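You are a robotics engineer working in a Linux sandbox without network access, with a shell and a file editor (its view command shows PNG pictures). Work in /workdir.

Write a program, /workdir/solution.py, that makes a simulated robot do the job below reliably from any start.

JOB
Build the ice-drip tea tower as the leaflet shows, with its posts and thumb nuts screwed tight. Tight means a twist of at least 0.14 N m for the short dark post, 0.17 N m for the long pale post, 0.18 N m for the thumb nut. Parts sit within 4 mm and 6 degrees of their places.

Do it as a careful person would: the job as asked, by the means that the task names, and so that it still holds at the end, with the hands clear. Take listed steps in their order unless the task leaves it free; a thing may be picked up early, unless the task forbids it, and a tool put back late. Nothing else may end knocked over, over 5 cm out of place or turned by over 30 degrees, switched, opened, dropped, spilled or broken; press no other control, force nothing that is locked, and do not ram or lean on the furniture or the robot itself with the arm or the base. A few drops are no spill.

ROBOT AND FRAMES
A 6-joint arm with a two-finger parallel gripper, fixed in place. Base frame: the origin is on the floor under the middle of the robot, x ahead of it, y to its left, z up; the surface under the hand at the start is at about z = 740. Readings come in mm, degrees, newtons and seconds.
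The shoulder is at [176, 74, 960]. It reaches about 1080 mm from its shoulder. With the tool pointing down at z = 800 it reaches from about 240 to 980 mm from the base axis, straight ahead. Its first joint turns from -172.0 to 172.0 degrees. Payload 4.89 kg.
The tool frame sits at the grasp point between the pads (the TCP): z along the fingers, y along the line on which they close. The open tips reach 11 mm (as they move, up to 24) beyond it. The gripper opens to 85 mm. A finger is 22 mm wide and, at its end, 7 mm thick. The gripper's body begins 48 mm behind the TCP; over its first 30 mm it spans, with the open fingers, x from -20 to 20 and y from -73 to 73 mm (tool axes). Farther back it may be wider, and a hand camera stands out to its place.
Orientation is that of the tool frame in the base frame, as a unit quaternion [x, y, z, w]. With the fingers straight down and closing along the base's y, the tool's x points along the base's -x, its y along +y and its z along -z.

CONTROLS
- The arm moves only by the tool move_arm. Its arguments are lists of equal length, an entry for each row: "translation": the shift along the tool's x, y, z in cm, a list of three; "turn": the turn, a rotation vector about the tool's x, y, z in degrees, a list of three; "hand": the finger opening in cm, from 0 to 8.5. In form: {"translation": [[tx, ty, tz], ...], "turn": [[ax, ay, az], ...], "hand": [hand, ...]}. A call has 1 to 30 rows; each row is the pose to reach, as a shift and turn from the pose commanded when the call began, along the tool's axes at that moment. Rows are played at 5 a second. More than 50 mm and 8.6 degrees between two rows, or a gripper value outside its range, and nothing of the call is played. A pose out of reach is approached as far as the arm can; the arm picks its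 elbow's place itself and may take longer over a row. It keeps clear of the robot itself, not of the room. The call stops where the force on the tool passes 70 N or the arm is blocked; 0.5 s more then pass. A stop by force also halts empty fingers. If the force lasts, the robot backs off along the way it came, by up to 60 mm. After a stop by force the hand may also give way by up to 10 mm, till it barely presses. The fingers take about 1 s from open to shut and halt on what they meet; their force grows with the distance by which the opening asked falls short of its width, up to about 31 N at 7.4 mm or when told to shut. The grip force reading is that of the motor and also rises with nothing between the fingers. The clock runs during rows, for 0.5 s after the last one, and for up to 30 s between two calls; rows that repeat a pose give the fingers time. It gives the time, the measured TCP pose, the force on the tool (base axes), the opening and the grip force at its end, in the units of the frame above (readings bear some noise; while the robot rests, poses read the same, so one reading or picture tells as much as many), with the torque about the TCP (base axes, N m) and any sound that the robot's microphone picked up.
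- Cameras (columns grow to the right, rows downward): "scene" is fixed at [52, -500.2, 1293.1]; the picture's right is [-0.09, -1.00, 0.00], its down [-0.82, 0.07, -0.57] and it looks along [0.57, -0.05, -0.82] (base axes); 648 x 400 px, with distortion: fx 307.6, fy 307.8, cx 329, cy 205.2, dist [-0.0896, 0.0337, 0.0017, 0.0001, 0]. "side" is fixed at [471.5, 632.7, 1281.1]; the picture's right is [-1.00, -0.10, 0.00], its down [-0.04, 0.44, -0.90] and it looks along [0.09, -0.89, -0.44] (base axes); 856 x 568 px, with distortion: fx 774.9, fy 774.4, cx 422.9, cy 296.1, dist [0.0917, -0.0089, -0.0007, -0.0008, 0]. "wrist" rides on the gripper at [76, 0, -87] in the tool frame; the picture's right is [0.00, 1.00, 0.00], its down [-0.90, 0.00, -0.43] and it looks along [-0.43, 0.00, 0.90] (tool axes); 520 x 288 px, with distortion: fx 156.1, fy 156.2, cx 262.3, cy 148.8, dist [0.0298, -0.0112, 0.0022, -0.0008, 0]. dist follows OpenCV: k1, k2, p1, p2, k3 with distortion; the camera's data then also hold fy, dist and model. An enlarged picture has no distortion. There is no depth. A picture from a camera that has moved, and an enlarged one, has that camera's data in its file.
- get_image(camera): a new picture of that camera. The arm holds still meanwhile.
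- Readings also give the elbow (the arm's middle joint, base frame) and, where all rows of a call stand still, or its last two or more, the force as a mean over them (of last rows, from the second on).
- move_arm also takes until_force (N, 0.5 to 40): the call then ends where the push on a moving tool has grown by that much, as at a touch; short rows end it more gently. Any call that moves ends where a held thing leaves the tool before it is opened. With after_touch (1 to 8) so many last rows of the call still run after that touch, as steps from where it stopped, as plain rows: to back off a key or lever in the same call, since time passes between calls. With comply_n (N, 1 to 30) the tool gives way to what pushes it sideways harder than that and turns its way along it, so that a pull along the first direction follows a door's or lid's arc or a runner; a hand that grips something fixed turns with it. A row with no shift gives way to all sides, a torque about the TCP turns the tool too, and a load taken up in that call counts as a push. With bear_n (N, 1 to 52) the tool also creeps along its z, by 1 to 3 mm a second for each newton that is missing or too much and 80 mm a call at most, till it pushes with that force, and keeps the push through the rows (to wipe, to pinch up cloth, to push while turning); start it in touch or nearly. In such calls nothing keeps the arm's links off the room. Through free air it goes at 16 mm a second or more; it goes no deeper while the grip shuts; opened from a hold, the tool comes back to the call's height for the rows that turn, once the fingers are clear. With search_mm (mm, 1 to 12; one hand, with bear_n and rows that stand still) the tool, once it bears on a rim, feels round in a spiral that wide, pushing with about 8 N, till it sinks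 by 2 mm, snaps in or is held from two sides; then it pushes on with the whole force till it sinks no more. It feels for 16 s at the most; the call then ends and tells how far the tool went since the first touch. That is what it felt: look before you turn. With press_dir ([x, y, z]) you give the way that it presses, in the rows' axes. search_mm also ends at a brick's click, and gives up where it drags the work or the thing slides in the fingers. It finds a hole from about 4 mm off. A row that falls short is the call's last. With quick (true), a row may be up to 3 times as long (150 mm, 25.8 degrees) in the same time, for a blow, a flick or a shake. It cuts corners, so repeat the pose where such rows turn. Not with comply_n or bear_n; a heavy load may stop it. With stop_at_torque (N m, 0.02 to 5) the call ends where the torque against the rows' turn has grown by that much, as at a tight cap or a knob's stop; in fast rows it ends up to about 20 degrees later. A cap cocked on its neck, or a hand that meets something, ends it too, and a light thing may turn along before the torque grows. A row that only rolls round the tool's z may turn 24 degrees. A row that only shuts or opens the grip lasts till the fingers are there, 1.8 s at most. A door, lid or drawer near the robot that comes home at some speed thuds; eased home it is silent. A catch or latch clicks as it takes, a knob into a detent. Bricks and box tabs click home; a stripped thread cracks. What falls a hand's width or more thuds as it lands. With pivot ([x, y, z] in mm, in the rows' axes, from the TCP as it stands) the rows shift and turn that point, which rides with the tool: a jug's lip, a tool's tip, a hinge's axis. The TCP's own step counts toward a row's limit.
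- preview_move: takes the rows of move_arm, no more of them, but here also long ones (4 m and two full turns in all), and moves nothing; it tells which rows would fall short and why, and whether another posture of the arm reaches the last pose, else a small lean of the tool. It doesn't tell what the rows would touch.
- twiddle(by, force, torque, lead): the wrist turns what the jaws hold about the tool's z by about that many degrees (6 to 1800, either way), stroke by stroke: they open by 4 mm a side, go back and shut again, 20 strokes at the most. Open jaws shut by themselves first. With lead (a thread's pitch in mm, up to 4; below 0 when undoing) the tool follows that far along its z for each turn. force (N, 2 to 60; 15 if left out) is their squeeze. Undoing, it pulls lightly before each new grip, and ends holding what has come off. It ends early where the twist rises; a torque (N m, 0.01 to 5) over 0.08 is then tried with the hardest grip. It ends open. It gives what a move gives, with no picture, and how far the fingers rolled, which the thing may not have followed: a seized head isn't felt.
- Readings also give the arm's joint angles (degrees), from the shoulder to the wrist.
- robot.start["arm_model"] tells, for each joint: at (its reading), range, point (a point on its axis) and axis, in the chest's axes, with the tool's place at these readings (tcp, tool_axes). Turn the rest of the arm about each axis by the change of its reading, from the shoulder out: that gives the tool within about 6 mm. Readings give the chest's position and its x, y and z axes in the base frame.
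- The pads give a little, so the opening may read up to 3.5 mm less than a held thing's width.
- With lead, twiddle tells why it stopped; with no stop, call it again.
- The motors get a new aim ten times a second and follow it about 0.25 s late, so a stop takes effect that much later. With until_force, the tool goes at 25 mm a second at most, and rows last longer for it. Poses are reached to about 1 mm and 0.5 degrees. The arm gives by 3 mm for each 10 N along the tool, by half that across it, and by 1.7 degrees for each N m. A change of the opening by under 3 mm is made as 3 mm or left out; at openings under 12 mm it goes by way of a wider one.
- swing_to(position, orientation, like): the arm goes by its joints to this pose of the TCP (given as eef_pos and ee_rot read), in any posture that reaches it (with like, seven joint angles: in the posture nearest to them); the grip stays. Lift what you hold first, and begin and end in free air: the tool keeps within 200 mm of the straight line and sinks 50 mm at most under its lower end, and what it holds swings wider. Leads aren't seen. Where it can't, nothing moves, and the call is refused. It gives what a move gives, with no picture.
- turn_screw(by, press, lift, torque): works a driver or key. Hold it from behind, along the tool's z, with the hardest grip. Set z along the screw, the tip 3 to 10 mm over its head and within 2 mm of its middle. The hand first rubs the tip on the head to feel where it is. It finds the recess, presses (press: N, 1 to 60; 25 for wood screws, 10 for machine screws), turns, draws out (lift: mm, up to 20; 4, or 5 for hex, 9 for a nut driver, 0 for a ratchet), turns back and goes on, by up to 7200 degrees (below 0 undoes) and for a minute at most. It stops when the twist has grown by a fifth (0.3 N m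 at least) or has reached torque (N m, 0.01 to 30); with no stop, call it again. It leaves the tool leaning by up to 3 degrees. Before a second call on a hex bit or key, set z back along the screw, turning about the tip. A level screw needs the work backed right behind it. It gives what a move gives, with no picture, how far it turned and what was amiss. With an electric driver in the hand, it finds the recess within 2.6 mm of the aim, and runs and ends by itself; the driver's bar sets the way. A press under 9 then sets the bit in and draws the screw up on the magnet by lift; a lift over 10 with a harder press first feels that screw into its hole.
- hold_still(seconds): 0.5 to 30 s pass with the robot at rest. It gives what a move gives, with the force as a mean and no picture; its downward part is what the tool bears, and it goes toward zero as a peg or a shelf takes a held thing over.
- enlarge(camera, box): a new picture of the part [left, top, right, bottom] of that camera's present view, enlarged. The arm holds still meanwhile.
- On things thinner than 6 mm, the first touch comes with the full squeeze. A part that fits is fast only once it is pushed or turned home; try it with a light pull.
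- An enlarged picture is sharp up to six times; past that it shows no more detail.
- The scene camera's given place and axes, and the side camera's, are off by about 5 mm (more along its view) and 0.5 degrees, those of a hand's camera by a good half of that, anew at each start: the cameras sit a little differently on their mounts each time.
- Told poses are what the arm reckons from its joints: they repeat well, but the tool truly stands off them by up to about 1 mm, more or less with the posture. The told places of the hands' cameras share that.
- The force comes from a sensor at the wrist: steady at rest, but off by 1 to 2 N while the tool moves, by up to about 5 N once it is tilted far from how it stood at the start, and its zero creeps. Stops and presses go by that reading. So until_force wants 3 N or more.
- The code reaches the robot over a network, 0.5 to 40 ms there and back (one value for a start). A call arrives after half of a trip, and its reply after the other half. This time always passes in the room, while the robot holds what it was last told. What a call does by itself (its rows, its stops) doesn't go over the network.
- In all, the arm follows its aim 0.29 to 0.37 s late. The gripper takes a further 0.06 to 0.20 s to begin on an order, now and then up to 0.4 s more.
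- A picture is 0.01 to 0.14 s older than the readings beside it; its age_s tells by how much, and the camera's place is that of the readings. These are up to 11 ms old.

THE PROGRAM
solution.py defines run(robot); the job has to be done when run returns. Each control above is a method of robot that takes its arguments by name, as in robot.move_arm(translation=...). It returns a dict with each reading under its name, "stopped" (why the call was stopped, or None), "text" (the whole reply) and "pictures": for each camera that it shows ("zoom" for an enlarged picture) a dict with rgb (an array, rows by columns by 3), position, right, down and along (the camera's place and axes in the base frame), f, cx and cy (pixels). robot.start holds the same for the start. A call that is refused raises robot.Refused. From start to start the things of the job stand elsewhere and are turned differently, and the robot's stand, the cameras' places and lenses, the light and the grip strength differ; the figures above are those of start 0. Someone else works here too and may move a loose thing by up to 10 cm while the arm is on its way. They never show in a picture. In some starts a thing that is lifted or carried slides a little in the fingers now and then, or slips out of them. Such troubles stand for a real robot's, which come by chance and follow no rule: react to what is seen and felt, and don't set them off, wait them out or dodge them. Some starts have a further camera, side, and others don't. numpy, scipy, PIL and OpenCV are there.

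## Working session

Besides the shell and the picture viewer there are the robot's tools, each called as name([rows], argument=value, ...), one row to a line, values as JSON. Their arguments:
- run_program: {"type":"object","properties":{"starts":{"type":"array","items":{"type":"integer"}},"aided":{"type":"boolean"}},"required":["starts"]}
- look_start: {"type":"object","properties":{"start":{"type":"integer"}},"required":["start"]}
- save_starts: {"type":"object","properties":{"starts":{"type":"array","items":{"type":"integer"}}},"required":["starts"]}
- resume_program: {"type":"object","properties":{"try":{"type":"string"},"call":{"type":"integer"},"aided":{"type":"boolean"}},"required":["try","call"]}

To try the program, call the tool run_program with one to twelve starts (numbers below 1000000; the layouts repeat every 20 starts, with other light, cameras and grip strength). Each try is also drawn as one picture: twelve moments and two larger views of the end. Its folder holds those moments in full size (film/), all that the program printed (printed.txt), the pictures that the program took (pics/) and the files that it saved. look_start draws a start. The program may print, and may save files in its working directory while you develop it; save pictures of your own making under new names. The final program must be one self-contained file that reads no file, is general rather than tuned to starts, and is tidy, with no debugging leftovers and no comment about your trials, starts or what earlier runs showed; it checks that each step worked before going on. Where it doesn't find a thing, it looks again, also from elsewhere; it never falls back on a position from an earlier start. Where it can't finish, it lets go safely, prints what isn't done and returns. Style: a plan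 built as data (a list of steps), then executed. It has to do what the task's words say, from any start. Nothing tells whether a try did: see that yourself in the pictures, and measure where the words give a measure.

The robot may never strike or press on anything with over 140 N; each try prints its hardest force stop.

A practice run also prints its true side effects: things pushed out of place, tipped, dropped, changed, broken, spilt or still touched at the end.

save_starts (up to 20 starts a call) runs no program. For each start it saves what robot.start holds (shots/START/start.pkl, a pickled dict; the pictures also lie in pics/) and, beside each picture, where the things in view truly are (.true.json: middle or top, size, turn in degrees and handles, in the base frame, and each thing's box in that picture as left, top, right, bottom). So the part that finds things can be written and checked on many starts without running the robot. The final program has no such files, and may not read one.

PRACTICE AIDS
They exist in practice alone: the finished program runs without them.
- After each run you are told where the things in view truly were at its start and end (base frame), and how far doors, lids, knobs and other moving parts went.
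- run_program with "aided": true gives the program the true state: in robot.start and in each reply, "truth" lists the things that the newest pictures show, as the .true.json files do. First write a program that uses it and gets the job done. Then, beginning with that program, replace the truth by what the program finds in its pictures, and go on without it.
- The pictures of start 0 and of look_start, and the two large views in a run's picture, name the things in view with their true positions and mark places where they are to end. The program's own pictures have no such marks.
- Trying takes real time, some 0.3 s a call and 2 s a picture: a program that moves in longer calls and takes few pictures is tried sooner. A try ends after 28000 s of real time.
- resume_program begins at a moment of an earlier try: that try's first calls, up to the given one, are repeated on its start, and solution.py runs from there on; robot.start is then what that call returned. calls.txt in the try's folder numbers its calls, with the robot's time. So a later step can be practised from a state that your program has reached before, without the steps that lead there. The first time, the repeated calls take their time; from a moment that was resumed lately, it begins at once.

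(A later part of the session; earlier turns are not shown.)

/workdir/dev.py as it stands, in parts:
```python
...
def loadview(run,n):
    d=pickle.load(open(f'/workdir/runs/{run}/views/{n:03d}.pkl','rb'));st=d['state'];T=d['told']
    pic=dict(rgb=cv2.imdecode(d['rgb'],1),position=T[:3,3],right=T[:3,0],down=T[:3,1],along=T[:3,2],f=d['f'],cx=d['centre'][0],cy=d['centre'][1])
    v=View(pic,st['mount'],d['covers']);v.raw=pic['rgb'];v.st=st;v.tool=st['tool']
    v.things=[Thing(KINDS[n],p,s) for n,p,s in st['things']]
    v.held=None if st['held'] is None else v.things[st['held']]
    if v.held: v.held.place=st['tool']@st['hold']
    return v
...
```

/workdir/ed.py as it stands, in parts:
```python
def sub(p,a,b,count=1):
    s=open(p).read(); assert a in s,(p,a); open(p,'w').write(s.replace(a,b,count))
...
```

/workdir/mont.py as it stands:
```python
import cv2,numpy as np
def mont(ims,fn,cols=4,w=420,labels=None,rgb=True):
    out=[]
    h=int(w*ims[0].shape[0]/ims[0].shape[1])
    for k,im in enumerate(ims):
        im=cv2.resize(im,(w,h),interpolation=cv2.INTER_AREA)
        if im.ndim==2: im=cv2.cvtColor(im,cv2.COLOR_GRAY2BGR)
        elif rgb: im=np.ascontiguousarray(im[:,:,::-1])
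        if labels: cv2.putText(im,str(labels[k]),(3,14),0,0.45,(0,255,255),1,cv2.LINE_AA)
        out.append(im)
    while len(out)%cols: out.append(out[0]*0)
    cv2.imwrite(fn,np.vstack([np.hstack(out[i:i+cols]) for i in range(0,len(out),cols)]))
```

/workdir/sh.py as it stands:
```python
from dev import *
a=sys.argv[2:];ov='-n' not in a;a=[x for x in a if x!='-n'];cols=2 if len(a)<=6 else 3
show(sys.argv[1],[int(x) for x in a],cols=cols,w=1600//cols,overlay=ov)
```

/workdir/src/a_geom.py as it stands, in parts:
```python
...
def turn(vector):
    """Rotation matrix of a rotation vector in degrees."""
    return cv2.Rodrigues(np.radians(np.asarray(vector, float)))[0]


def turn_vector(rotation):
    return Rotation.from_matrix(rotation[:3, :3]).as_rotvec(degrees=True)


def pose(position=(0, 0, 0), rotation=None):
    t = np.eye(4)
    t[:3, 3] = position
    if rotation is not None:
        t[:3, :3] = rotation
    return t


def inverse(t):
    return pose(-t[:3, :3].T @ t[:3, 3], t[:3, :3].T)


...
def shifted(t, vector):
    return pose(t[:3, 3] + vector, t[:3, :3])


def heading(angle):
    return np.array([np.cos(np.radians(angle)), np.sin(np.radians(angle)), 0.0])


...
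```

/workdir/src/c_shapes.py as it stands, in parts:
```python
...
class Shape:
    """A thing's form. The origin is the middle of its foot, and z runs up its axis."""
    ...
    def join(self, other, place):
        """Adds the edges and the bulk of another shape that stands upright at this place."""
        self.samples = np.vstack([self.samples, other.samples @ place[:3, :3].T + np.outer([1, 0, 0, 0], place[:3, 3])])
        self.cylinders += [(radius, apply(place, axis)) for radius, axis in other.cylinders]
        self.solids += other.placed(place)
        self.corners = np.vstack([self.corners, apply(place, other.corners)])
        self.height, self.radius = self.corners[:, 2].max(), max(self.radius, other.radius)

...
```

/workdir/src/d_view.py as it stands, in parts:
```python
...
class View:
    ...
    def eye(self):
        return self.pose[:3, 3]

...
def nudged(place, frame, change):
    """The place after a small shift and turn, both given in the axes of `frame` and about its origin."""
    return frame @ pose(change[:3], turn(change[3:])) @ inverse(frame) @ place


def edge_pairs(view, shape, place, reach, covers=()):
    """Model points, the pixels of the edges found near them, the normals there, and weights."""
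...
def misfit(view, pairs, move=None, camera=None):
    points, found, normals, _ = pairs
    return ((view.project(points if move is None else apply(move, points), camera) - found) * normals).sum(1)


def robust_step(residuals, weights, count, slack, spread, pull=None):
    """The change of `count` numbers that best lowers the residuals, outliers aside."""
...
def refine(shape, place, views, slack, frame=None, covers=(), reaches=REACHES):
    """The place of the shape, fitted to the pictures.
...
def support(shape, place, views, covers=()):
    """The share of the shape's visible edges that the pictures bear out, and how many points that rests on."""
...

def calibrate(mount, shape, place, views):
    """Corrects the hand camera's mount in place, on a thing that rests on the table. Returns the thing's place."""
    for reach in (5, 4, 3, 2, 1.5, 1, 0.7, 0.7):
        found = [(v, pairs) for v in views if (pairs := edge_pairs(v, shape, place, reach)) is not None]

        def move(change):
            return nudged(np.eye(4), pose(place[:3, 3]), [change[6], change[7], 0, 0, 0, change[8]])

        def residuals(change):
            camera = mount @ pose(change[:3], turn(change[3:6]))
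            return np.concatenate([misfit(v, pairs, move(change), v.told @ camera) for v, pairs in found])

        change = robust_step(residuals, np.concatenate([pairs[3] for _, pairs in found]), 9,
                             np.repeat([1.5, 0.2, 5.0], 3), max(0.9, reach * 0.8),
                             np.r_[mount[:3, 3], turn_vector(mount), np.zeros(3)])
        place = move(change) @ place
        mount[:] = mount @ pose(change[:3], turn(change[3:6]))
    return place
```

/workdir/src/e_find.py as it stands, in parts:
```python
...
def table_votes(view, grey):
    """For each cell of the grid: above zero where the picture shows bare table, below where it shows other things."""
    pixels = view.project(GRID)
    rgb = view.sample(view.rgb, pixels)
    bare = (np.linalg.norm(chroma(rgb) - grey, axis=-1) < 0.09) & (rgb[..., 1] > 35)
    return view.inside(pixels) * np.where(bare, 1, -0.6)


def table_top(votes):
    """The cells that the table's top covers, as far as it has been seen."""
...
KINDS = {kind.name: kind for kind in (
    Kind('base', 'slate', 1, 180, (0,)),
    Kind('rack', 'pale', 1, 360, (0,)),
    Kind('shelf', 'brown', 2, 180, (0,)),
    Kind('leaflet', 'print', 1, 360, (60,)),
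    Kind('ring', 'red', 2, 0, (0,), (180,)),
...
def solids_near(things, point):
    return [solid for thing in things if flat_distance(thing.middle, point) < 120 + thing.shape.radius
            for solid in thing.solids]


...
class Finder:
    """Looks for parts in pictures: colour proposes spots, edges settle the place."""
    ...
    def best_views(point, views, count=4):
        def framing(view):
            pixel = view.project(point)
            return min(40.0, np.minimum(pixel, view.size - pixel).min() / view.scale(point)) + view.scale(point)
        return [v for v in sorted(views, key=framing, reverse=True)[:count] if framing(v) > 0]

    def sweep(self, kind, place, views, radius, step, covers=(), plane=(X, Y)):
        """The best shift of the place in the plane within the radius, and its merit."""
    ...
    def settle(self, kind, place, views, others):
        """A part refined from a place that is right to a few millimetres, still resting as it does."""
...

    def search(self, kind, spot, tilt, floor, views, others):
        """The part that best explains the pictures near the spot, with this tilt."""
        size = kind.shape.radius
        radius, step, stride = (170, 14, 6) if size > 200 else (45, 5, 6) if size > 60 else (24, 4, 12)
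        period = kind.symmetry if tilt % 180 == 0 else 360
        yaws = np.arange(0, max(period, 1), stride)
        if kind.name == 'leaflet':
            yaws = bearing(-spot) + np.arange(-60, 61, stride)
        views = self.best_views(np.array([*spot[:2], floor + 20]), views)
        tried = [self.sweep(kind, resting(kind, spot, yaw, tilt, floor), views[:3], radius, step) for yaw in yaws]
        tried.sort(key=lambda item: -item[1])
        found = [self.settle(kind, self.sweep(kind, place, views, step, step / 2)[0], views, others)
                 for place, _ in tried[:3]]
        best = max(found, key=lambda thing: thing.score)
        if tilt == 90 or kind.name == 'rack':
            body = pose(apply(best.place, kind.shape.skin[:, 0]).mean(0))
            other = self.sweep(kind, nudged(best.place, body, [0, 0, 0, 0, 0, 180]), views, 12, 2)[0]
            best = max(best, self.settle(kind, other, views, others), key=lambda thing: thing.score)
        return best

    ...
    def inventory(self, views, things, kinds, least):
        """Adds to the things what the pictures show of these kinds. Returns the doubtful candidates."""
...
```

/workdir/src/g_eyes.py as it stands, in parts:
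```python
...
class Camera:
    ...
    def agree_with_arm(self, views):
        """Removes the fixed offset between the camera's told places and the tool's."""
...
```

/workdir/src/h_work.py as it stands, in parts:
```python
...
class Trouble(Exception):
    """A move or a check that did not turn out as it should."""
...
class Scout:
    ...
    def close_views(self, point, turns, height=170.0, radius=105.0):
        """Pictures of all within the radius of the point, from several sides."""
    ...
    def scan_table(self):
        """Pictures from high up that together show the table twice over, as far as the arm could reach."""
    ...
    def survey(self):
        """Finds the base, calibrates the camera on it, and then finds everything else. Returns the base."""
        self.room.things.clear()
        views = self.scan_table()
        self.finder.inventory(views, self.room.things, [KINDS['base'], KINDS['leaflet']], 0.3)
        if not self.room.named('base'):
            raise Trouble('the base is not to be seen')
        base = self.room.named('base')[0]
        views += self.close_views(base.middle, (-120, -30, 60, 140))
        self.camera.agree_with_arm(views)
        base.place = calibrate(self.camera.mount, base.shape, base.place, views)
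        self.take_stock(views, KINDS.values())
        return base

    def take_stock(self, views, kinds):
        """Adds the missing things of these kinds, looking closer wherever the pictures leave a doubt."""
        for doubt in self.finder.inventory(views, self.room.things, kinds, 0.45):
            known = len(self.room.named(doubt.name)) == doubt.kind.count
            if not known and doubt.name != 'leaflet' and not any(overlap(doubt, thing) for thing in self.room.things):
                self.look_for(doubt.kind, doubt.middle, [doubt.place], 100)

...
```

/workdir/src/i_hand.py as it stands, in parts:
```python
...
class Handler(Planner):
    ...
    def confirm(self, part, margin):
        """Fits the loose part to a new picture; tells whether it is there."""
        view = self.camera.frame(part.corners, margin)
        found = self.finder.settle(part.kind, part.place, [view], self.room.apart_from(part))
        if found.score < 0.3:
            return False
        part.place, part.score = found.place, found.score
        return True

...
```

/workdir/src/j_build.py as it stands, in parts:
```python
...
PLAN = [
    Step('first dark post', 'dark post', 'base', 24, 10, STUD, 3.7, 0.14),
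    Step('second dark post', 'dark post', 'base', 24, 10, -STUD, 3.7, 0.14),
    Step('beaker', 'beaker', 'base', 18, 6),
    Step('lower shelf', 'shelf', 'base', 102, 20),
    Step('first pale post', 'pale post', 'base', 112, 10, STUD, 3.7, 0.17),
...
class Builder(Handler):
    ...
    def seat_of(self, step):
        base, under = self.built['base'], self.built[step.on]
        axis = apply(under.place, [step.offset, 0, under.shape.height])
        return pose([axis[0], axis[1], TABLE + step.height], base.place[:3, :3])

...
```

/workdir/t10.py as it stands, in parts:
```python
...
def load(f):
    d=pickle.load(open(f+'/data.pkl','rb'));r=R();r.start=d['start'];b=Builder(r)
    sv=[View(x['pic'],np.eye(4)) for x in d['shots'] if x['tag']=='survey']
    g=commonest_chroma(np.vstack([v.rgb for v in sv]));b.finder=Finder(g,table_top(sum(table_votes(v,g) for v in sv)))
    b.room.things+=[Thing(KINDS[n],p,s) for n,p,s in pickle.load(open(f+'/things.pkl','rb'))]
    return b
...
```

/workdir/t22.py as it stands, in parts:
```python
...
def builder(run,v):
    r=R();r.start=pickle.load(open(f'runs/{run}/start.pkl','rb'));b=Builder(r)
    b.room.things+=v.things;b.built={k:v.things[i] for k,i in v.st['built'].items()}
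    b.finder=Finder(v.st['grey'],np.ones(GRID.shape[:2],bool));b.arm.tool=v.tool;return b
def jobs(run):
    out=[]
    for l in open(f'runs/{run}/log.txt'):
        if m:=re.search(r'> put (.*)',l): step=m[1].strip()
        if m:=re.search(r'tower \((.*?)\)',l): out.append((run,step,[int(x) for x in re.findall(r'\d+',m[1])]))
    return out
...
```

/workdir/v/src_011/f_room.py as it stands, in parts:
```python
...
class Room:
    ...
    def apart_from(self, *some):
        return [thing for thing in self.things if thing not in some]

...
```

View /workdir/v/a.png

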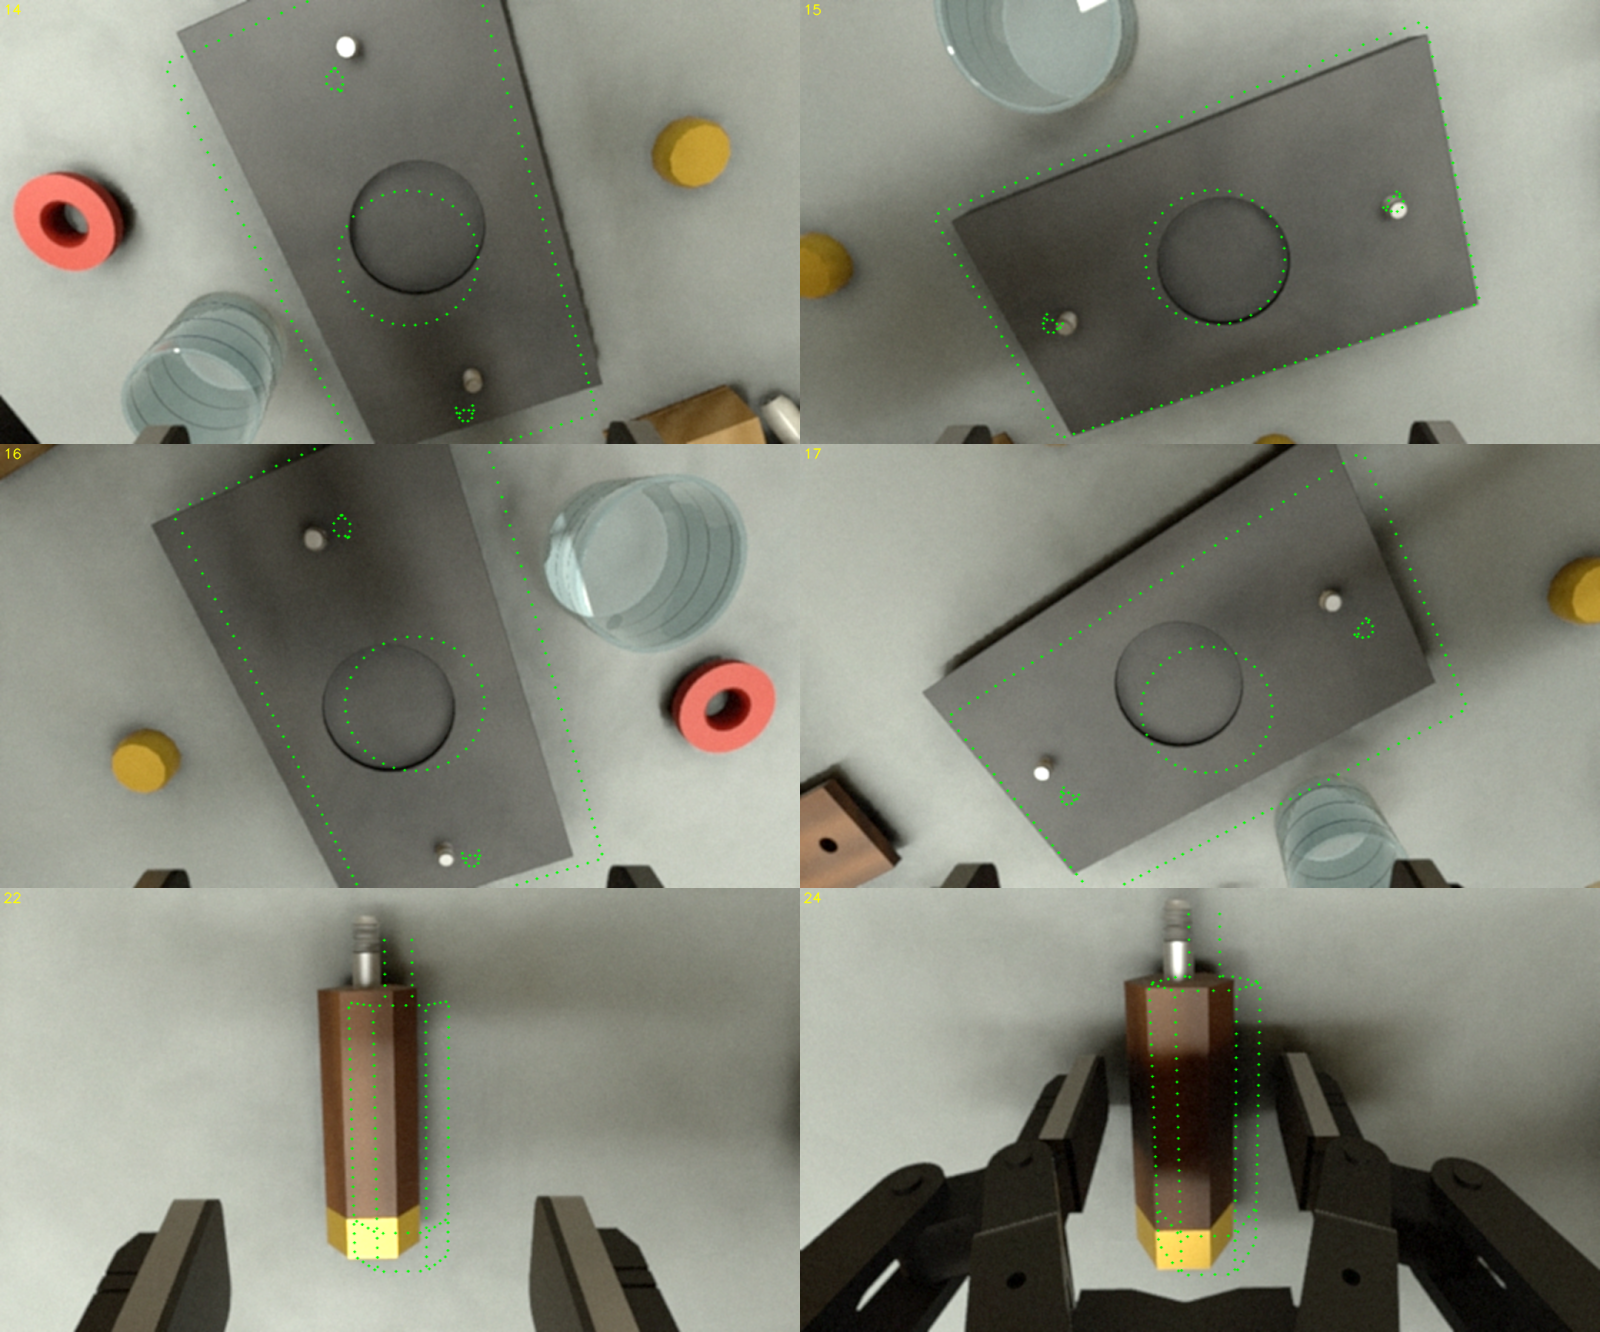

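```bash
cd /workdir && cat ed.py; ls runs; python3 - <<'E'
from ed import *
sub('d_view','''def calibrate(mount, shape, place, views):
    """Corrects the hand camera's mount in place, on a thing that rests on the table. Returns the thing's place."""
    for reach in (5, 4, 3, 2, 1.5, 1, 0.7, 0.7):
        found = [(v, pairs) for v in views if (pairs := edge_pairs(v, shape, place, reach)) is not None]

        def move(change):
            return nudged(np.eye(4), pose(place[:3, 3]), [change[6], change[7], 0, 0, 0, change[8]])

        def residuals(change):
            camera = mount @ pose(change[:3], turn(change[3:6]))
            return np.concatenate([misfit(v, pairs, move(change), v.told @ camera) for v, pairs in found])

        change = robust_step(residuals, np.concatenate([pairs[3] for _, pairs in found]), 9,
                             np.repeat([1.5, 0.2, 5.0], 3), max(0.9, reach * 0.8),
                             np.r_[mount[:3, 3], turn_vector(mount), np.zeros(3)])
        place = move(change) @ place
        mount[:] = mount @ pose(change[:3], turn(change[3:6]))
    return place
''','''def calibrate(mount, shape, place, views, seeming):
    """Corrects the hand camera's mount in place, on a thing that rests on the table. Returns the thing's place.

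    `seeming` tells for each picture where the thing appears to be with the mount as it is.
    """
    for reach, spread in ((2, 20), (4, 3), (3, 2.4), (2, 1.6), (1.5, 1.2), (1, 0.9), (0.7, 0.9), (0.7, 0.9)):
        found = [(v, pairs, place @ inverse(own)) for v, own in zip(views, seeming)
                 if (pairs := edge_pairs(v, shape, own, reach)) is not None]

        def move(change):
            return nudged(np.eye(4), pose(place[:3, 3]), [change[6], change[7], 0, 0, 0, change[8]])

        def residuals(change):
            camera = mount @ pose(change[:3], turn(change[3:6]))
            return np.concatenate([misfit(v, pairs, move(change) @ back, v.told @ camera) for v, pairs, back in found])

        change = robust_step(residuals, np.concatenate([pairs[3] for _, pairs, _ in found]), 9,
                             np.repeat([1.5, 0.2, 5.0], 3), spread,
                             np.r_[mount[:3, 3], turn_vector(mount), np.zeros(3)])
        place = move(change) @ place
        mount[:] = mount @ pose(change[:3], turn(change[3:6]))
        seeming = [place] * len(views)
    return place
''')
E
cat > t23.py <<'E'
from dev import *
import re
rng=np.random.default_rng(0)
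for run in sys.argv[1:]:
    run=os.path.basename(run.rstrip('/'))
    vs=[];n=1
    while True:
        v=loadview(run,n)
        if not np.allclose(v.mount,np.eye(4)): break
        vs.append(v);n+=1
    st=v.st; bias=st['bias']; grey=st['grey']
    truth=[t for t in (pickle.load(open(f'runs/{run}/start.pkl','rb')).get('truth') or []) if t['name']=='tower base']
    close=[v for v in vs if v.st['things']]; scan=[v for v in vs if not v.st['things']]
    told=[v.told.copy() for v in vs]
    F=Finder(grey,table_top(sum(table_votes(v,grey) for v in scan)))
    for k in range(4):
        extra=pose(rng.normal(0,3.5,3),turn(rng.normal(0,0.35,3))) if k else np.eye(4)
        mount=np.eye(4)
        for v,T in zip(vs,told): v.mount=mount; v.told=shifted(T,-bias)@extra
        t0=time.time()
        things=[];F.inventory(scan,things,[KINDS['base']],0.3)
        if not things: print(run,k,'no base');continue
        base=things[0]
        views=F.best_views(base.middle,scan)+close
        seeming=[F.settle(base.kind,F.sweep(base.kind,base.place,[v],27,3)[0],[v],[]).place for v in views]
        place=calibrate(mount,base.shape,base.place,views,seeming)
        M=extra@mount
        print(run,k,'ex',extra[:3,3].round(0),f's{base.score:.2f}','mount',M[:3,3].round(1),turn_vector(M).round(2),'sup',[round(support(base.shape,place,[v])[0],2) for v in close],'err',(place[:2,3]-truth[0]['centre'][:2]).round(1) if truth else '',f'{time.time()-t0:.1f}s')
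E
python3 t23.py runs/013_* runs/011_*
```

```text
def sub(p,a,b,count=1):
    s=open(p).read(); assert a in s,(p,a); open(p,'w').write(s.replace(a,b,count))
def between(p,a,b,new):
    s=open(p).read(); i=s.index(a); j=s.index(b,i) if b else len(s); open(p,'w').write(s[:i]+new+s[j:])
002_start0
003_start0
003_start15
003_start17
004_start0
005_start0
005_start12
005_start15
005_start6
006_start21
006_start23
006_start25
006_start26
006_start28
006_start30
006_start31
006_start32
006_start35
006_start36
006_start37
006_start39
007_start0
007_start21
007_start26
007_start39
008_start0
009_start0
009_start21
009_start26
009_start39
010_start0
011_start0
011_start21
011_start26
011_start39
012_start26
013_start52
013_start55
013_start56
013_start57Traceback (most recent call last):
  File "<stdin>", line 2, in <module>
  File "/workdir/ed.py", line 2, in sub
    s=open(p).read(); assert a in s,(p,a); open(p,'w').write(s.replace(a,b,count))
      ~~~~^^^
FileNotFoundError: [Errno 2] No such file or directory: 'd_view'
Traceback (most recent call last):
  File "/workdir/t23.py", line 26, in <module>
    place=calibrate(mount,base.shape,base.place,views,seeming)
TypeError: calibrate() takes 4 positional arguments but 5 were given
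```

```bash
cd /workdir && cat > ed.py <<'E'
import glob
def _p(p): return p if '/' in p or p.endswith('.py') else glob.glob(f'/workdir/src/{p}*')[0]
def sub(p,a,b,count=1):
    p=_p(p); s=open(p).read(); assert a in s,(p,a); open(p,'w').write(s.replace(a,b,count))
def between(p,a,b,new):
    p=_p(p); s=open(p).read(); i=s.index(a); j=s.index(b,i) if b else len(s); open(p,'w').write(s[:i]+new+s[j:])
E
python3 - <<'E'
from ed import *
between('d_view','def calibrate(',None,'''def calibrate(mount, shape, place, views, seeming):
    """Corrects the hand camera's mount in place, on a thing that rests on the table. Returns the thing's place.

    `seeming` tells for each picture where the thing appears to be with the mount as it is.
    """
    for reach, spread in ((2, 20), (4, 3), (3, 2.4), (2, 1.6), (1.5, 1.2), (1, 0.9), (0.7, 0.9), (0.7, 0.9)):
        found = [(v, pairs, place @ inverse(own)) for v, own in zip(views, seeming)
                 if (pairs := edge_pairs(v, shape, own, reach)) is not None]

        def move(change):
            return nudged(np.eye(4), pose(place[:3, 3]), [change[6], change[7], 0, 0, 0, change[8]])

        def residuals(change):
            camera = mount @ pose(change[:3], turn(change[3:6]))
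            return np.concatenate([misfit(v, pairs, move(change) @ back, v.told @ camera) for v, pairs, back in found])

        change = robust_step(residuals, np.concatenate([pairs[3] for _, pairs, _ in found]), 9,
                             np.repeat([1.5, 0.2, 5.0], 3), spread,
                             np.r_[mount[:3, 3], turn_vector(mount), np.zeros(3)])
        place = move(change) @ place
        mount[:] = mount @ pose(change[:3], turn(change[3:6]))
        seeming = [place] * len(views)
    return place
''')
E
python3 t23.py runs/013_* runs/011_*
```

```text
013_start52 0 ex [0. 0. 0.] s0.69 mount [-0.7 -1.4 -2.7] [-0.08 -0.06  0.13] sup [0.83, 0.86, 0.89, 0.87] err [-0.  -0.7] 1.3s
013_start52 1 ex [ 0. -0.  2.] s0.59 mount [-0.7 -1.4 -2.7] [-0.08 -0.06  0.13] sup [0.83, 0.86, 0.89, 0.87] err [-0.1 -0.7] 2.2s
013_start52 2 ex [ 5.  3. -2.] s0.84 mount [-0.7 -1.5 -2.8] [-0.1  -0.07  0.14] sup [0.83, 0.86, 0.89, 0.88] err [-0.  -0.6] 0.8s
013_start52 3 ex [-8. -1. -4.] s0.63 mount [-0.7 -1.8 -2.8] [-0.16 -0.06  0.14] sup [0.84, 0.86, 0.9, 0.88] err [-0.  -0.6] 0.9s
013_start55 0 ex [0. 0. 0.] s0.45 mount [ 2.5  4.7 -6.1] [-0.39  0.21  0.49] sup [0.89, 0.9, 0.85, 0.87] err [ 0.5 -0.1] 2.9s
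013_start55 1 ex [ 1.  4. -0.] s0.48 mount [ 2.5  4.9 -6. ] [-0.35  0.2   0.5 ] sup [0.89, 0.9, 0.85, 0.87] err [ 0.4 -0.1] 2.2s
013_start55 2 ex [ 3.  0. -3.] s0.51 mount [ 2.6  4.6 -6.1] [-0.41  0.2   0.49] sup [0.89, 0.91, 0.85, 0.87] err [ 0.5 -0.2] 2.2s
013_start55 3 ex [-4. -1. -1.] s0.46 mount [ 2.4  4.7 -6.1] [-0.39  0.22  0.49] sup [0.89, 0.9, 0.85, 0.87] err [ 0.5 -0.1] 2.2s
013_start56 0 ex [0. 0. 0.] s0.81 mount [ 0.  -1.4 -2.3] [-0.14 -0.22  0.07] sup [0.9, 0.88, 0.88, 0.89] err [-0.5 -0. ] 1.1s
013_start56 1 ex [-2. -0.  3.] s0.62 mount [ 0.  -1.2 -2.3] [-0.11 -0.23  0.09] sup [0.9, 0.88, 0.89, 0.89] err [-0.5 -0. ] 0.8s
013_start56 2 ex [5. 3. 1.] s0.58 mount [ 0.  -1.3 -2.3] [-0.12 -0.22  0.08] sup [0.9, 0.88, 0.88, 0.89] err [-0.5 -0. ] 2.2s
013_start56 3 ex [6. 5. 1.] s0.61 mount [ 0.1 -1.4 -2.3] [-0.13 -0.24  0.07] sup [0.9, 0.88, 0.88, 0.89] err [-0.5 -0. ] 0.8s
013_start57 0 ex [0. 0. 0.] s0.54 mount [ 3.8 -1.3  4.9] [-0.32 -0.01  0.27] sup [0.89, 0.85, 0.86, 0.87] err [-0.2  0.1] 2.8s
013_start57 1 ex [-5.  1.  2.] s0.41 mount [ 3.8 -1.2  4.9] [-0.3  -0.01  0.27] sup [0.89, 0.85, 0.86, 0.87] err [-0.2  0.1] 2.3s
013_start57 2 ex [-2. -4.  6.] s0.53 mount [ 3.8 -1.4  4.9] [-0.34 -0.    0.27] sup [0.89, 0.85, 0.86, 0.87] err [-0.2  0.1] 2.3s
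013_start57 3 ex [6. 5. 2.] s0.66 mount [ 3.9 -1.4  4.9] [-0.33 -0.02  0.28] sup [0.88, 0.85, 0.86, 0.87] err [-0.2  0.1] 0.9s
011_start0 0 ex [0. 0. 0.] s0.74 mount [-0.9  0.2 -2. ] [-0.27  0.19  0.22] sup [0.81, 0.89, 0.85, 0.78] err [-0.2  0.2] 1.3s
011_start0 1 ex [ 4. -2.  6.] s0.49 mount [-0.8  0.1 -2. ] [-0.28  0.18  0.23] sup [0.82, 0.89, 0.85, 0.78] err [-0.2  0.1] 2.5s
011_start0 2 ex [0. 7. 1.] s0.51 mount [-0.9  0.3 -2. ] [-0.25  0.18  0.21] sup [0.81, 0.89, 0.85, 0.79] err [-0.2  0.2] 2.3s
011_start0 3 ex [-4.  2.  2.] s0.73 mount [-0.9  0.4 -2. ] [-0.24  0.18  0.24] sup [0.81, 0.89, 0.85, 0.78] err [-0.2  0.2] 0.8s
011_start21 0 ex [0. 0. 0.] s0.78 mount [0.1 2.3 1.7] [-0.09 -0.16  0.29] sup [0.91, 0.91, 0.88, 0.85] err [ 0.2 -0.1] 1.1s
011_start21 1 ex [-1.  6. -2.] s0.82 mount [0.2 2.1 1.7] [-0.15 -0.21  0.35] sup [0.91, 0.91, 0.88, 0.85] err [ 0.2 -0.1] 0.8s
011_start21 2 ex [ 1. -2. -5.] s0.73 mount [0.2 1.8 1.6] [-0.19 -0.21  0.35] sup [0.91, 0.91, 0.88, 0.85] err [ 0.2 -0.1] 0.9s
011_start21 3 ex [-1. -4.  3.] s0.79 mount [0.1 2.1 1.7] [-0.13 -0.18  0.31] sup [0.91, 0.91, 0.88, 0.85] err [ 0.2 -0.1] 0.8s
011_start26 0 ex [0. 0. 0.] s0.74 mount [-0.2 -0.9  3.2] [ 0.03  0.09 -0.05] sup [0.9, 0.89, 0.89, 0.81] err [-0.6  0.7] 1.1s
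011_start26 1 ex [-8.  1. -2.] s0.56 mount [-0.3 -0.9  3.3] [ 0.04  0.1  -0.05] sup [0.9, 0.89, 0.89, 0.8] err [-0.6  0.7] 2.5s
011_start26 2 ex [ 2. -3.  5.] s0.60 mount [-0.2 -0.9  3.3] [ 0.04  0.09 -0.04] sup [0.9, 0.89, 0.89, 0.81] err [-0.6  0.7] 0.8s
011_start26 3 ex [3. 3. 0.] s0.73 mount [-0.2 -1.   3.2] [ 0.02  0.08 -0.06] sup [0.9, 0.88, 0.89, 0.81] err [-0.6  0.7] 0.8s
011_start39 0 ex [0. 0. 0.] s0.82 mount [ 1.2 -1.7 -1.3] [-0.09 -0.04 -0.12] sup [0.88, 0.91, 0.86, 0.85] err [0.2 0.3] 1.4s
011_start39 1 ex [-5.  1. -2.] s0.61 mount [ 1.2 -1.7 -1.4] [-0.1  -0.04 -0.12] sup [0.88, 0.91, 0.86, 0.85] err [0.2 0.3] 0.9s
011_start39 2 ex [ 1.  5. -0.] s0.44 mount [ 1.1 -1.5 -1.3] [-0.06 -0.03 -0.11] sup [0.88, 0.91, 0.86, 0.85] err [0.2 0.3] 2.4s
011_start39 3 ex [-8.  4.  1.] s0.56 mount [ 1.1 -1.5 -1.3] [-0.07 -0.02 -0.12] sup [0.88, 0.91, 0.86, 0.85] err [0.2 0.3] 2.3s
```

```bash
cd /workdir && python3 - <<'E'
from ed import *
sub('h_work','''        self.room.things.clear()
        views = self.scan_table()
''','''        self.room.things.clear()
        self.camera.mount[:] = np.eye(4)
        views = self.scan_table()
''')
sub('h_work','''        views += self.close_views(base.middle, (-120, -30, 60, 140))
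        self.camera.agree_with_arm(views)
        base.place = calibrate(self.camera.mount, base.shape, base.place, views)
        self.take_stock(views, KINDS.values())
        return base
''','''        close = self.close_views(base.middle, (-120, -30, 60, 140))
        self.camera.agree_with_arm(views + close)
        showing = self.finder.best_views(base.middle, views) + close
        seeming = [self.finder.seek(base.kind, base.place, [view], [], 27).place for view in showing]
        base.place = calibrate(self.camera.mount, base.shape, base.place, showing, seeming)
        if support(base.shape, base.place, close)[0] < 0.6:
            raise Trouble('the pictures of the base do not agree')
        self.take_stock(views + close, KINDS.values())
        return base
''')
sub('e_find','''    def search(self, kind, spot''','''    def seek(self, kind, place, views, others, radius):
        """The like, from a place that may be off by as much as the radius."""
        swept = self.sweep(kind, place, views, radius, radius / 9, solids_near(others, place[:3, 3]))[0]
        return max((self.settle(kind, start, views, others) for start in (place, swept)), key=lambda thing: thing.score)

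    def search(self, kind, spot''')
sub('i_hand','''self.finder.settle(part.kind, part.place, [view], self.room.apart_from(part))''','''self.finder.seek(part.kind, part.place, [view], self.room.apart_from(part), 12)''')
E
python3 sh.py 013_start56 144 145 148 149 150 151; cat t22.py
```

```text
# offline test of locate_tower / inspect / watch_load on recorded views
from dev import *
import re,dev
from multiprocessing import Pool
class R: pass
def builder(run,v):
    r=R();r.start=pickle.load(open(f'runs/{run}/start.pkl','rb'));b=Builder(r)
    b.room.things+=v.things;b.built={k:v.things[i] for k,i in v.st['built'].items()}
    b.finder=Finder(v.st['grey'],np.ones(GRID.shape[:2],bool));b.arm.tool=v.tool;return b
def jobs(run):
    out=[]
    for l in open(f'runs/{run}/log.txt'):
        if m:=re.search(r'> put (.*)',l): step=m[1].strip()
        if m:=re.search(r'tower \((.*?)\)',l): out.append((run,step,[int(x) for x in re.findall(r'\d+',m[1])]))
    return out
def tru(v,name,p):
    c=[t for t in v.st['truth'] if t['name'].endswith(name) and np.linalg.norm(t['centre']-p)<25]
    return (c[0]['centre']-p).round(1) if c else None
def one(a):
    run,label,ns=a;step=[s for s in PLAN if s.label==label][0]
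    vs=[loadview(run,n) for n in ns];v=vs[-1];b=builder(run,v);base=b.built['base'];p0=base.place.copy()
    sup=[];_s=support
    def spy(*a): r=_s(*a);sup.append(r);return r
    dev.support=spy;t0=time.process_time()
    if len(ns)==1:
        ok=b.locate_tower(step,vs,0.3);txt=''
    else:
        part=b.built.pop(label);b.tower_views=lambda s:vs;b.close_views=lambda *a:vs
        try: b.inspect(step,part);ok=True
        except Trouble as e: ok=str(e)
        txt=f'part {max(s[0] for s in sup[2:-3]):.2f} free {max(s[0] for s in sup[-3:]):.2f} true {tru(v,part.name,part.middle)}'
    dev.support=_s
    return f"{run[4:]} {label:16s} {ns} {ok} {sup[0][0]:.2f}/{sup[0][1]} {sup[min(1,len(sup)-1)][0]:.2f} moved{(base.place-p0)[:2,3].round(1)} true{tru(v,'base',base.middle)} {txt} {time.process_time()-t0:.1f}s"
if __name__=='__main__':
    J=[j for r in sys.argv[1:] for j in jobs(r)]
    with Pool(2) as P:
        for t in P.map(one,J): print(t)
```

View /workdir/v/a.png

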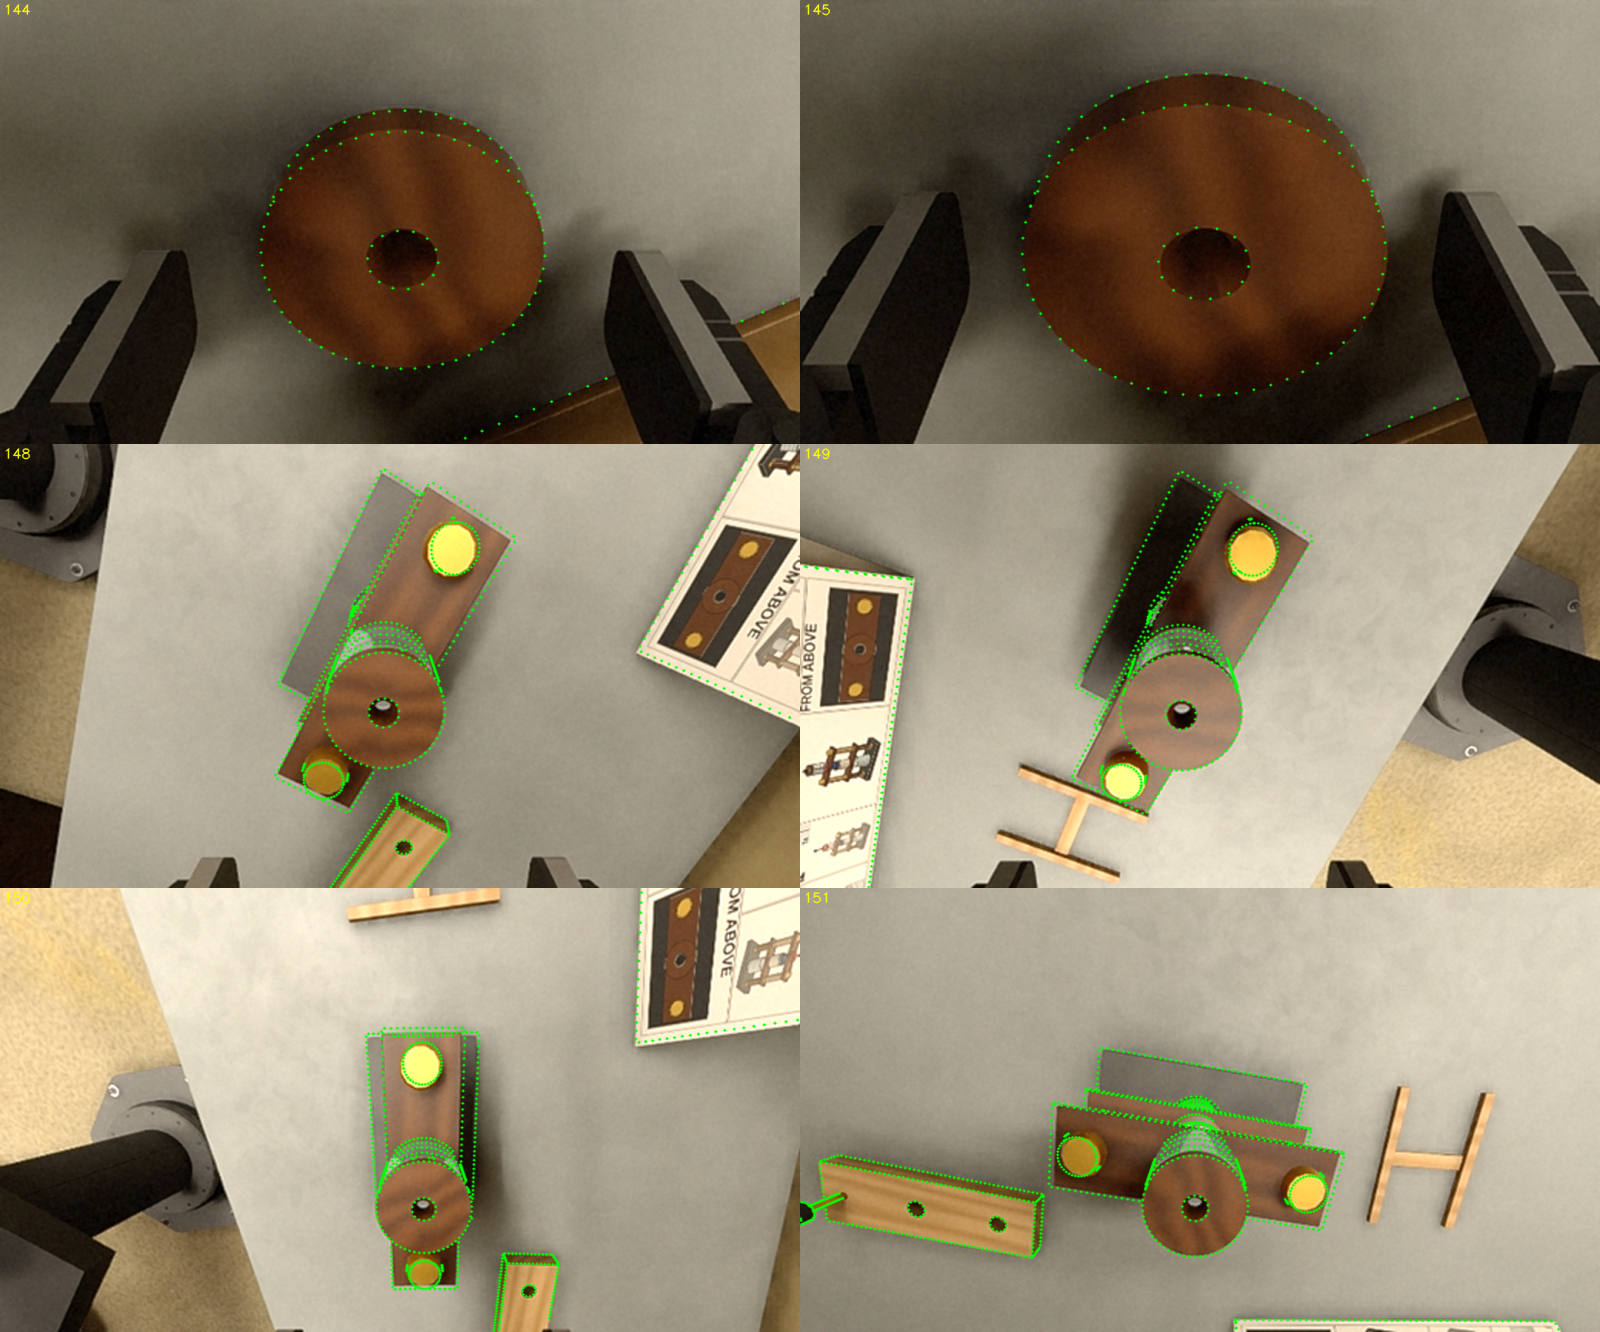

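```bash
cd /workdir && cat > t24.py <<'E'
from t22 import *
def two(a):
    run,label,ns=a;step=[s for s in PLAN if s.label==label][0]
    vs=[loadview(run,n) for n in ns];v=vs[-1];b=builder(run,v);base=b.built['base']
    out=[]
    for names in (None,('base','shelf'),('base','shelf','nut','dark post','pale post','lid','ring')):
        shape=Shape();cov=solids_near(b.room.apart_from(*b.built.values()), base.middle)
        for m in b.built.values():
            if names is None or m.name in names: shape.join(m.shape,inverse(base.place)@m.place)
            else: cov+=m.solids
        if v.held is None and len(ns)>1:
            pass
        p=refine(shape,base.place,vs,[3,3,0,0,0,1.5] if len(ns)>1 else [.3,.3,0,0,0,.15],pose(b.seat_of(step)[:3,3]),cov)
        s,c=support(shape,p,vs,cov)
        off=np.mean([support(shape,shifted(p,heading(a)*9),vs,cov)[0] for a in range(20,360,90)])
        out.append(f'{s:.2f}/{c:4d} off{off:.2f} {(p-base.place)[:2,3].round(1)}')
    return f"{run[4:]} {label:16s} {len(ns)} "+' | '.join(out)
J=[j for r in sys.argv[1:] for j in jobs(r)]
seen=set();K=[]
for j in J:
    k=(j[0],j[1],len(j[2]))
    if k not in seen and j[1] in('first dark post','beaker','lower shelf','lower ring','basket','drip plate','upper shelf','second nut','upper ring','ice funnel','lid','needle'): seen.add(k);K.append(j)
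with Pool(2) as P:
    for t in P.map(two,K): print(t)
E
python3 t24.py 013_start56 013_start57
```

```text
start56 first dark post  1 0.87/ 106 off0.14 [0.  0.3] | 0.87/ 106 off0.14 [0.  0.3] | 0.87/ 106 off0.14 [0.  0.3]
start56 first dark post  2 0.93/ 333 off0.12 [0.2 0.3] | 0.93/ 333 off0.12 [0.2 0.3] | 0.93/ 333 off0.12 [0.2 0.3]
start56 beaker           1 0.83/ 142 off0.11 [-0.1  0.1] | 0.93/  60 off0.10 [-0.2  0. ] | 0.83/ 142 off0.11 [-0.1  0.1]
start56 beaker           2 0.79/ 702 off0.14 [ 0.1 -0.2] | 0.90/ 256 off0.10 [ 0.1 -0.2] | 0.79/ 702 off0.14 [ 0.1 -0.2]
start56 lower shelf      1 0.00/   0 off0.00 [0. 0.] | 0.00/   0 off0.00 [0. 0.] | 0.00/   0 off0.00 [0. 0.]
start56 lower shelf      2 0.84/ 308 off0.13 [-0.2  0.2] | 0.90/ 198 off0.14 [-0.3  0.2] | 0.85/ 254 off0.12 [-0.2  0.2]
start56 lower ring       1 0.77/ 269 off0.16 [0.5 0.2] | 0.82/ 119 off0.18 [0.2 0.1] | 0.82/ 195 off0.15 [0.4 0.3]
start56 lower ring       2 0.73/ 891 off0.16 [-0.1 -0.1] | 0.83/ 379 off0.17 [-0.2 -0.1] | 0.73/ 810 off0.15 [-0.1 -0.1]
start56 basket           1 0.74/ 424 off0.15 [ 0.  -0.1] | 0.79/ 101 off0.15 [-0.   0.1] | 0.72/ 269 off0.14 [ 0.  -0.1]
start56 basket           2 0.72/1006 off0.17 [-0.1 -0. ] | 0.83/ 345 off0.18 [-0.3 -0. ] | 0.72/ 872 off0.16 [-0.1 -0. ]
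start56 drip plate       1 0.75/ 397 off0.15 [0.1 0.3] | 0.78/  94 off0.14 [-0.1  0.4] | 0.75/ 218 off0.14 [0.  0.3]
start56 drip plate       2 0.68/1210 off0.18 [-0.1 -0.2] | 0.81/ 366 off0.18 [-0.3 -0.2] | 0.72/ 910 off0.16 [-0.1 -0.2]
start56 upper shelf      1 0.00/   0 off0.00 [0. 0.] | 0.00/   0 off0.00 [0. 0.] | 0.00/   0 off0.00 [0. 0.]
start56 upper shelf      2 0.71/ 343 off0.19 [-0.1 -0. ] | 0.71/ 220 off0.16 [-0.1 -0. ] | 0.71/ 276 off0.16 [-0.1  0. ]
start56 second nut       1 0.86/  92 off0.12 [ 0.2 -0.3] | 0.92/  71 off0.13 [ 0.2 -0.3] | 0.86/  92 off0.12 [ 0.2 -0.3]
start56 second nut       2 0.79/ 704 off0.16 [-0.3  0.3] | 0.79/ 494 off0.16 [-0.3  0.3] | 0.80/ 621 off0.14 [-0.3  0.3]
start56 upper ring       1 0.69/ 449 off0.14 [ 0.2 -0.3] | 0.87/ 147 off0.16 [ 0.3 -0.4] | 0.72/ 371 off0.13 [ 0.2 -0.3]
start56 upper ring       2 0.78/ 810 off0.16 [-0.1  0.3] | 0.79/ 451 off0.16 [-0.   0.2] | 0.79/ 723 off0.14 [-0.1  0.3]
start56 ice funnel       1 0.63/  72 off0.15 [0.  0.1] | 0.55/  47 off0.18 [-0.   0.1] | 0.63/  72 off0.15 [0.  0.1]
start56 ice funnel       2 0.69/ 747 off0.17 [-0.8 -0.6] | 0.68/ 414 off0.19 [-0.9 -0.7] | 0.69/ 666 off0.15 [-0.8 -0.6]
start56 lid              1 0.48/ 402 off0.19 [ 0.9 -0.5] | 0.53/  69 off0.20 [-0.4  0.5] | 0.45/ 221 off0.13 [-0.7 -0.3]
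start56 lid              2 0.33/1227 off0.19 [0.3 0.1] | 0.38/ 512 off0.20 [-0.3  0.7] | 0.27/ 765 off0.18 [0.3 0.2]
start56 lid              3 0.32/1902 off0.22 [ 0.8 -1.2] | 0.37/ 831 off0.22 [ 3.  -0.2] | 0.30/1274 off0.21 [ 1.7 -1. ]
start57 first dark post  1 0.85/  99 off0.11 [-0.2  0. ] | 0.85/  99 off0.11 [-0.2  0. ] | 0.85/  99 off0.11 [-0.2  0. ]
start57 first dark post  2 0.89/ 336 off0.10 [-1.8  1.5] | 0.89/ 336 off0.10 [-1.8  1.5] | 0.89/ 336 off0.10 [-1.8  1.5]
start57 beaker           1 0.79/ 121 off0.08 [-0.3  0.2] | 0.91/  59 off0.09 [-0.4  0. ] | 0.79/ 121 off0.08 [-0.3  0.2]
start57 beaker           2 0.72/ 679 off0.10 [ 0.3 -0.2] | 0.88/ 258 off0.06 [ 0.3 -0.2] | 0.72/ 679 off0.10 [ 0.3 -0.2]
start57 lower shelf      1 0.00/   0 off0.02 [0. 0.] | 0.00/   0 off0.02 [0. 0.] | 0.00/   0 off0.02 [0. 0.]
start57 lower shelf      2 0.84/ 291 off0.09 [-0.4 -0.1] | 0.90/ 198 off0.09 [-0.5 -0.1] | 0.85/ 250 off0.09 [-0.4 -0.1]
start57 lower ring       1 0.64/ 237 off0.10 [-0.2  0.3] | 0.70/ 116 off0.09 [-0.4  0.2] | 0.68/ 177 off0.09 [-0.3  0.4]
start57 lower ring       2 0.63/ 873 off0.11 [ 0.6 -0.6] | 0.77/ 376 off0.13 [ 0.5 -0.4] | 0.62/ 798 off0.11 [ 0.6 -0.6]
start57 basket           1 0.69/ 287 off0.12 [-0.1  0.1] | 0.73/  94 off0.09 [-0.6  0.4] | 0.65/ 148 off0.11 [-0.3  0.2]
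start57 basket           2 0.60/ 978 off0.13 [0.2 0. ] | 0.76/ 350 off0.14 [-0.1  0.4] | 0.59/ 862 off0.11 [0.2 0.1]
start57 drip plate       1 0.67/ 387 off0.14 [-0.3  0.2] | 0.65/  89 off0.09 [-0.7  0.5] | 0.62/ 220 off0.14 [-0.3  0.2]
start57 drip plate       2 0.63/1168 off0.13 [ 0.1 -0.2] | 0.73/ 369 off0.12 [-0.4  0.2] | 0.62/ 871 off0.11 [ 0.  -0.3]
start57 upper shelf      1 0.00/   0 off0.00 [0. 0.] | 0.00/   0 off0.00 [0. 0.] | 0.00/   0 off0.00 [0. 0.]
start57 upper shelf      2 0.65/ 329 off0.13 [ 0.2 -0.2] | 0.66/ 215 off0.11 [-0.3  0.1] | 0.64/ 264 off0.11 [ 0.1 -0.1]
start57 second nut       1 0.89/  63 off0.08 [-0.1  0.2] | 0.94/  52 off0.09 [-0.1  0.2] | 0.89/  63 off0.08 [-0.1  0.2]
start57 second nut       2 0.71/ 689 off0.12 [ 0.2 -0.3] | 0.72/ 491 off0.13 [ 0.  -0.4] | 0.72/ 622 off0.11 [ 0.2 -0.3]
start57 upper ring       1 0.66/ 345 off0.11 [-0.2 -0.1] | 0.77/ 111 off0.15 [-0.2 -0.2] | 0.67/ 301 off0.10 [-0.2 -0.1]
start57 upper ring       2 0.69/ 773 off0.12 [0.1 0.2] | 0.70/ 450 off0.13 [-0.   0.1] | 0.69/ 713 off0.11 [0.  0.2]
start57 ice funnel       1 0.66/ 466 off0.13 [-0.2 -0.1] | 0.73/ 153 off0.12 [-0.1 -0.2] | 0.68/ 408 off0.12 [-0.2 -0.2]
start57 ice funnel       2 0.69/ 696 off0.11 [ 0.2 -0. ] | 0.66/ 396 off0.11 [ 0.1 -0.1] | 0.70/ 635 off0.09 [0.2 0. ]
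start57 lid              1 0.65/ 370 off0.14 [ 0.  -0.3] | 0.76/  57 off0.16 [-0.4  0.2] | 0.71/ 210 off0.12 [-0.1  0. ]
start57 lid              2 0.54/ 954 off0.12 [-0.3  0.5] | 0.49/ 443 off0.13 [-0.5  0.6] | 0.57/ 689 off0.11 [-0.1  0.3]
start57 needle           1 0.40/ 402 off0.13 [ 0.6 -0.5] | 0.35/  47 off0.11 [ 0. -0.] | 0.34/ 277 off0.11 [ 0.4 -0.5]
start57 needle           2 0.11/1763 off0.11 [0.3 0.1] | 0.10/ 580 off0.09 [ 1.9 -0.3] | 0.10/1165 off0.10 [ 0.3 -0.8]
start57 needle           3 0.13/2701 off0.12 [-0.1 -0.2] | 0.14/ 884 off0.13 [-0.9 -1.3] | 0.12/1726 off0.12 [-0.3 -0.6]
```

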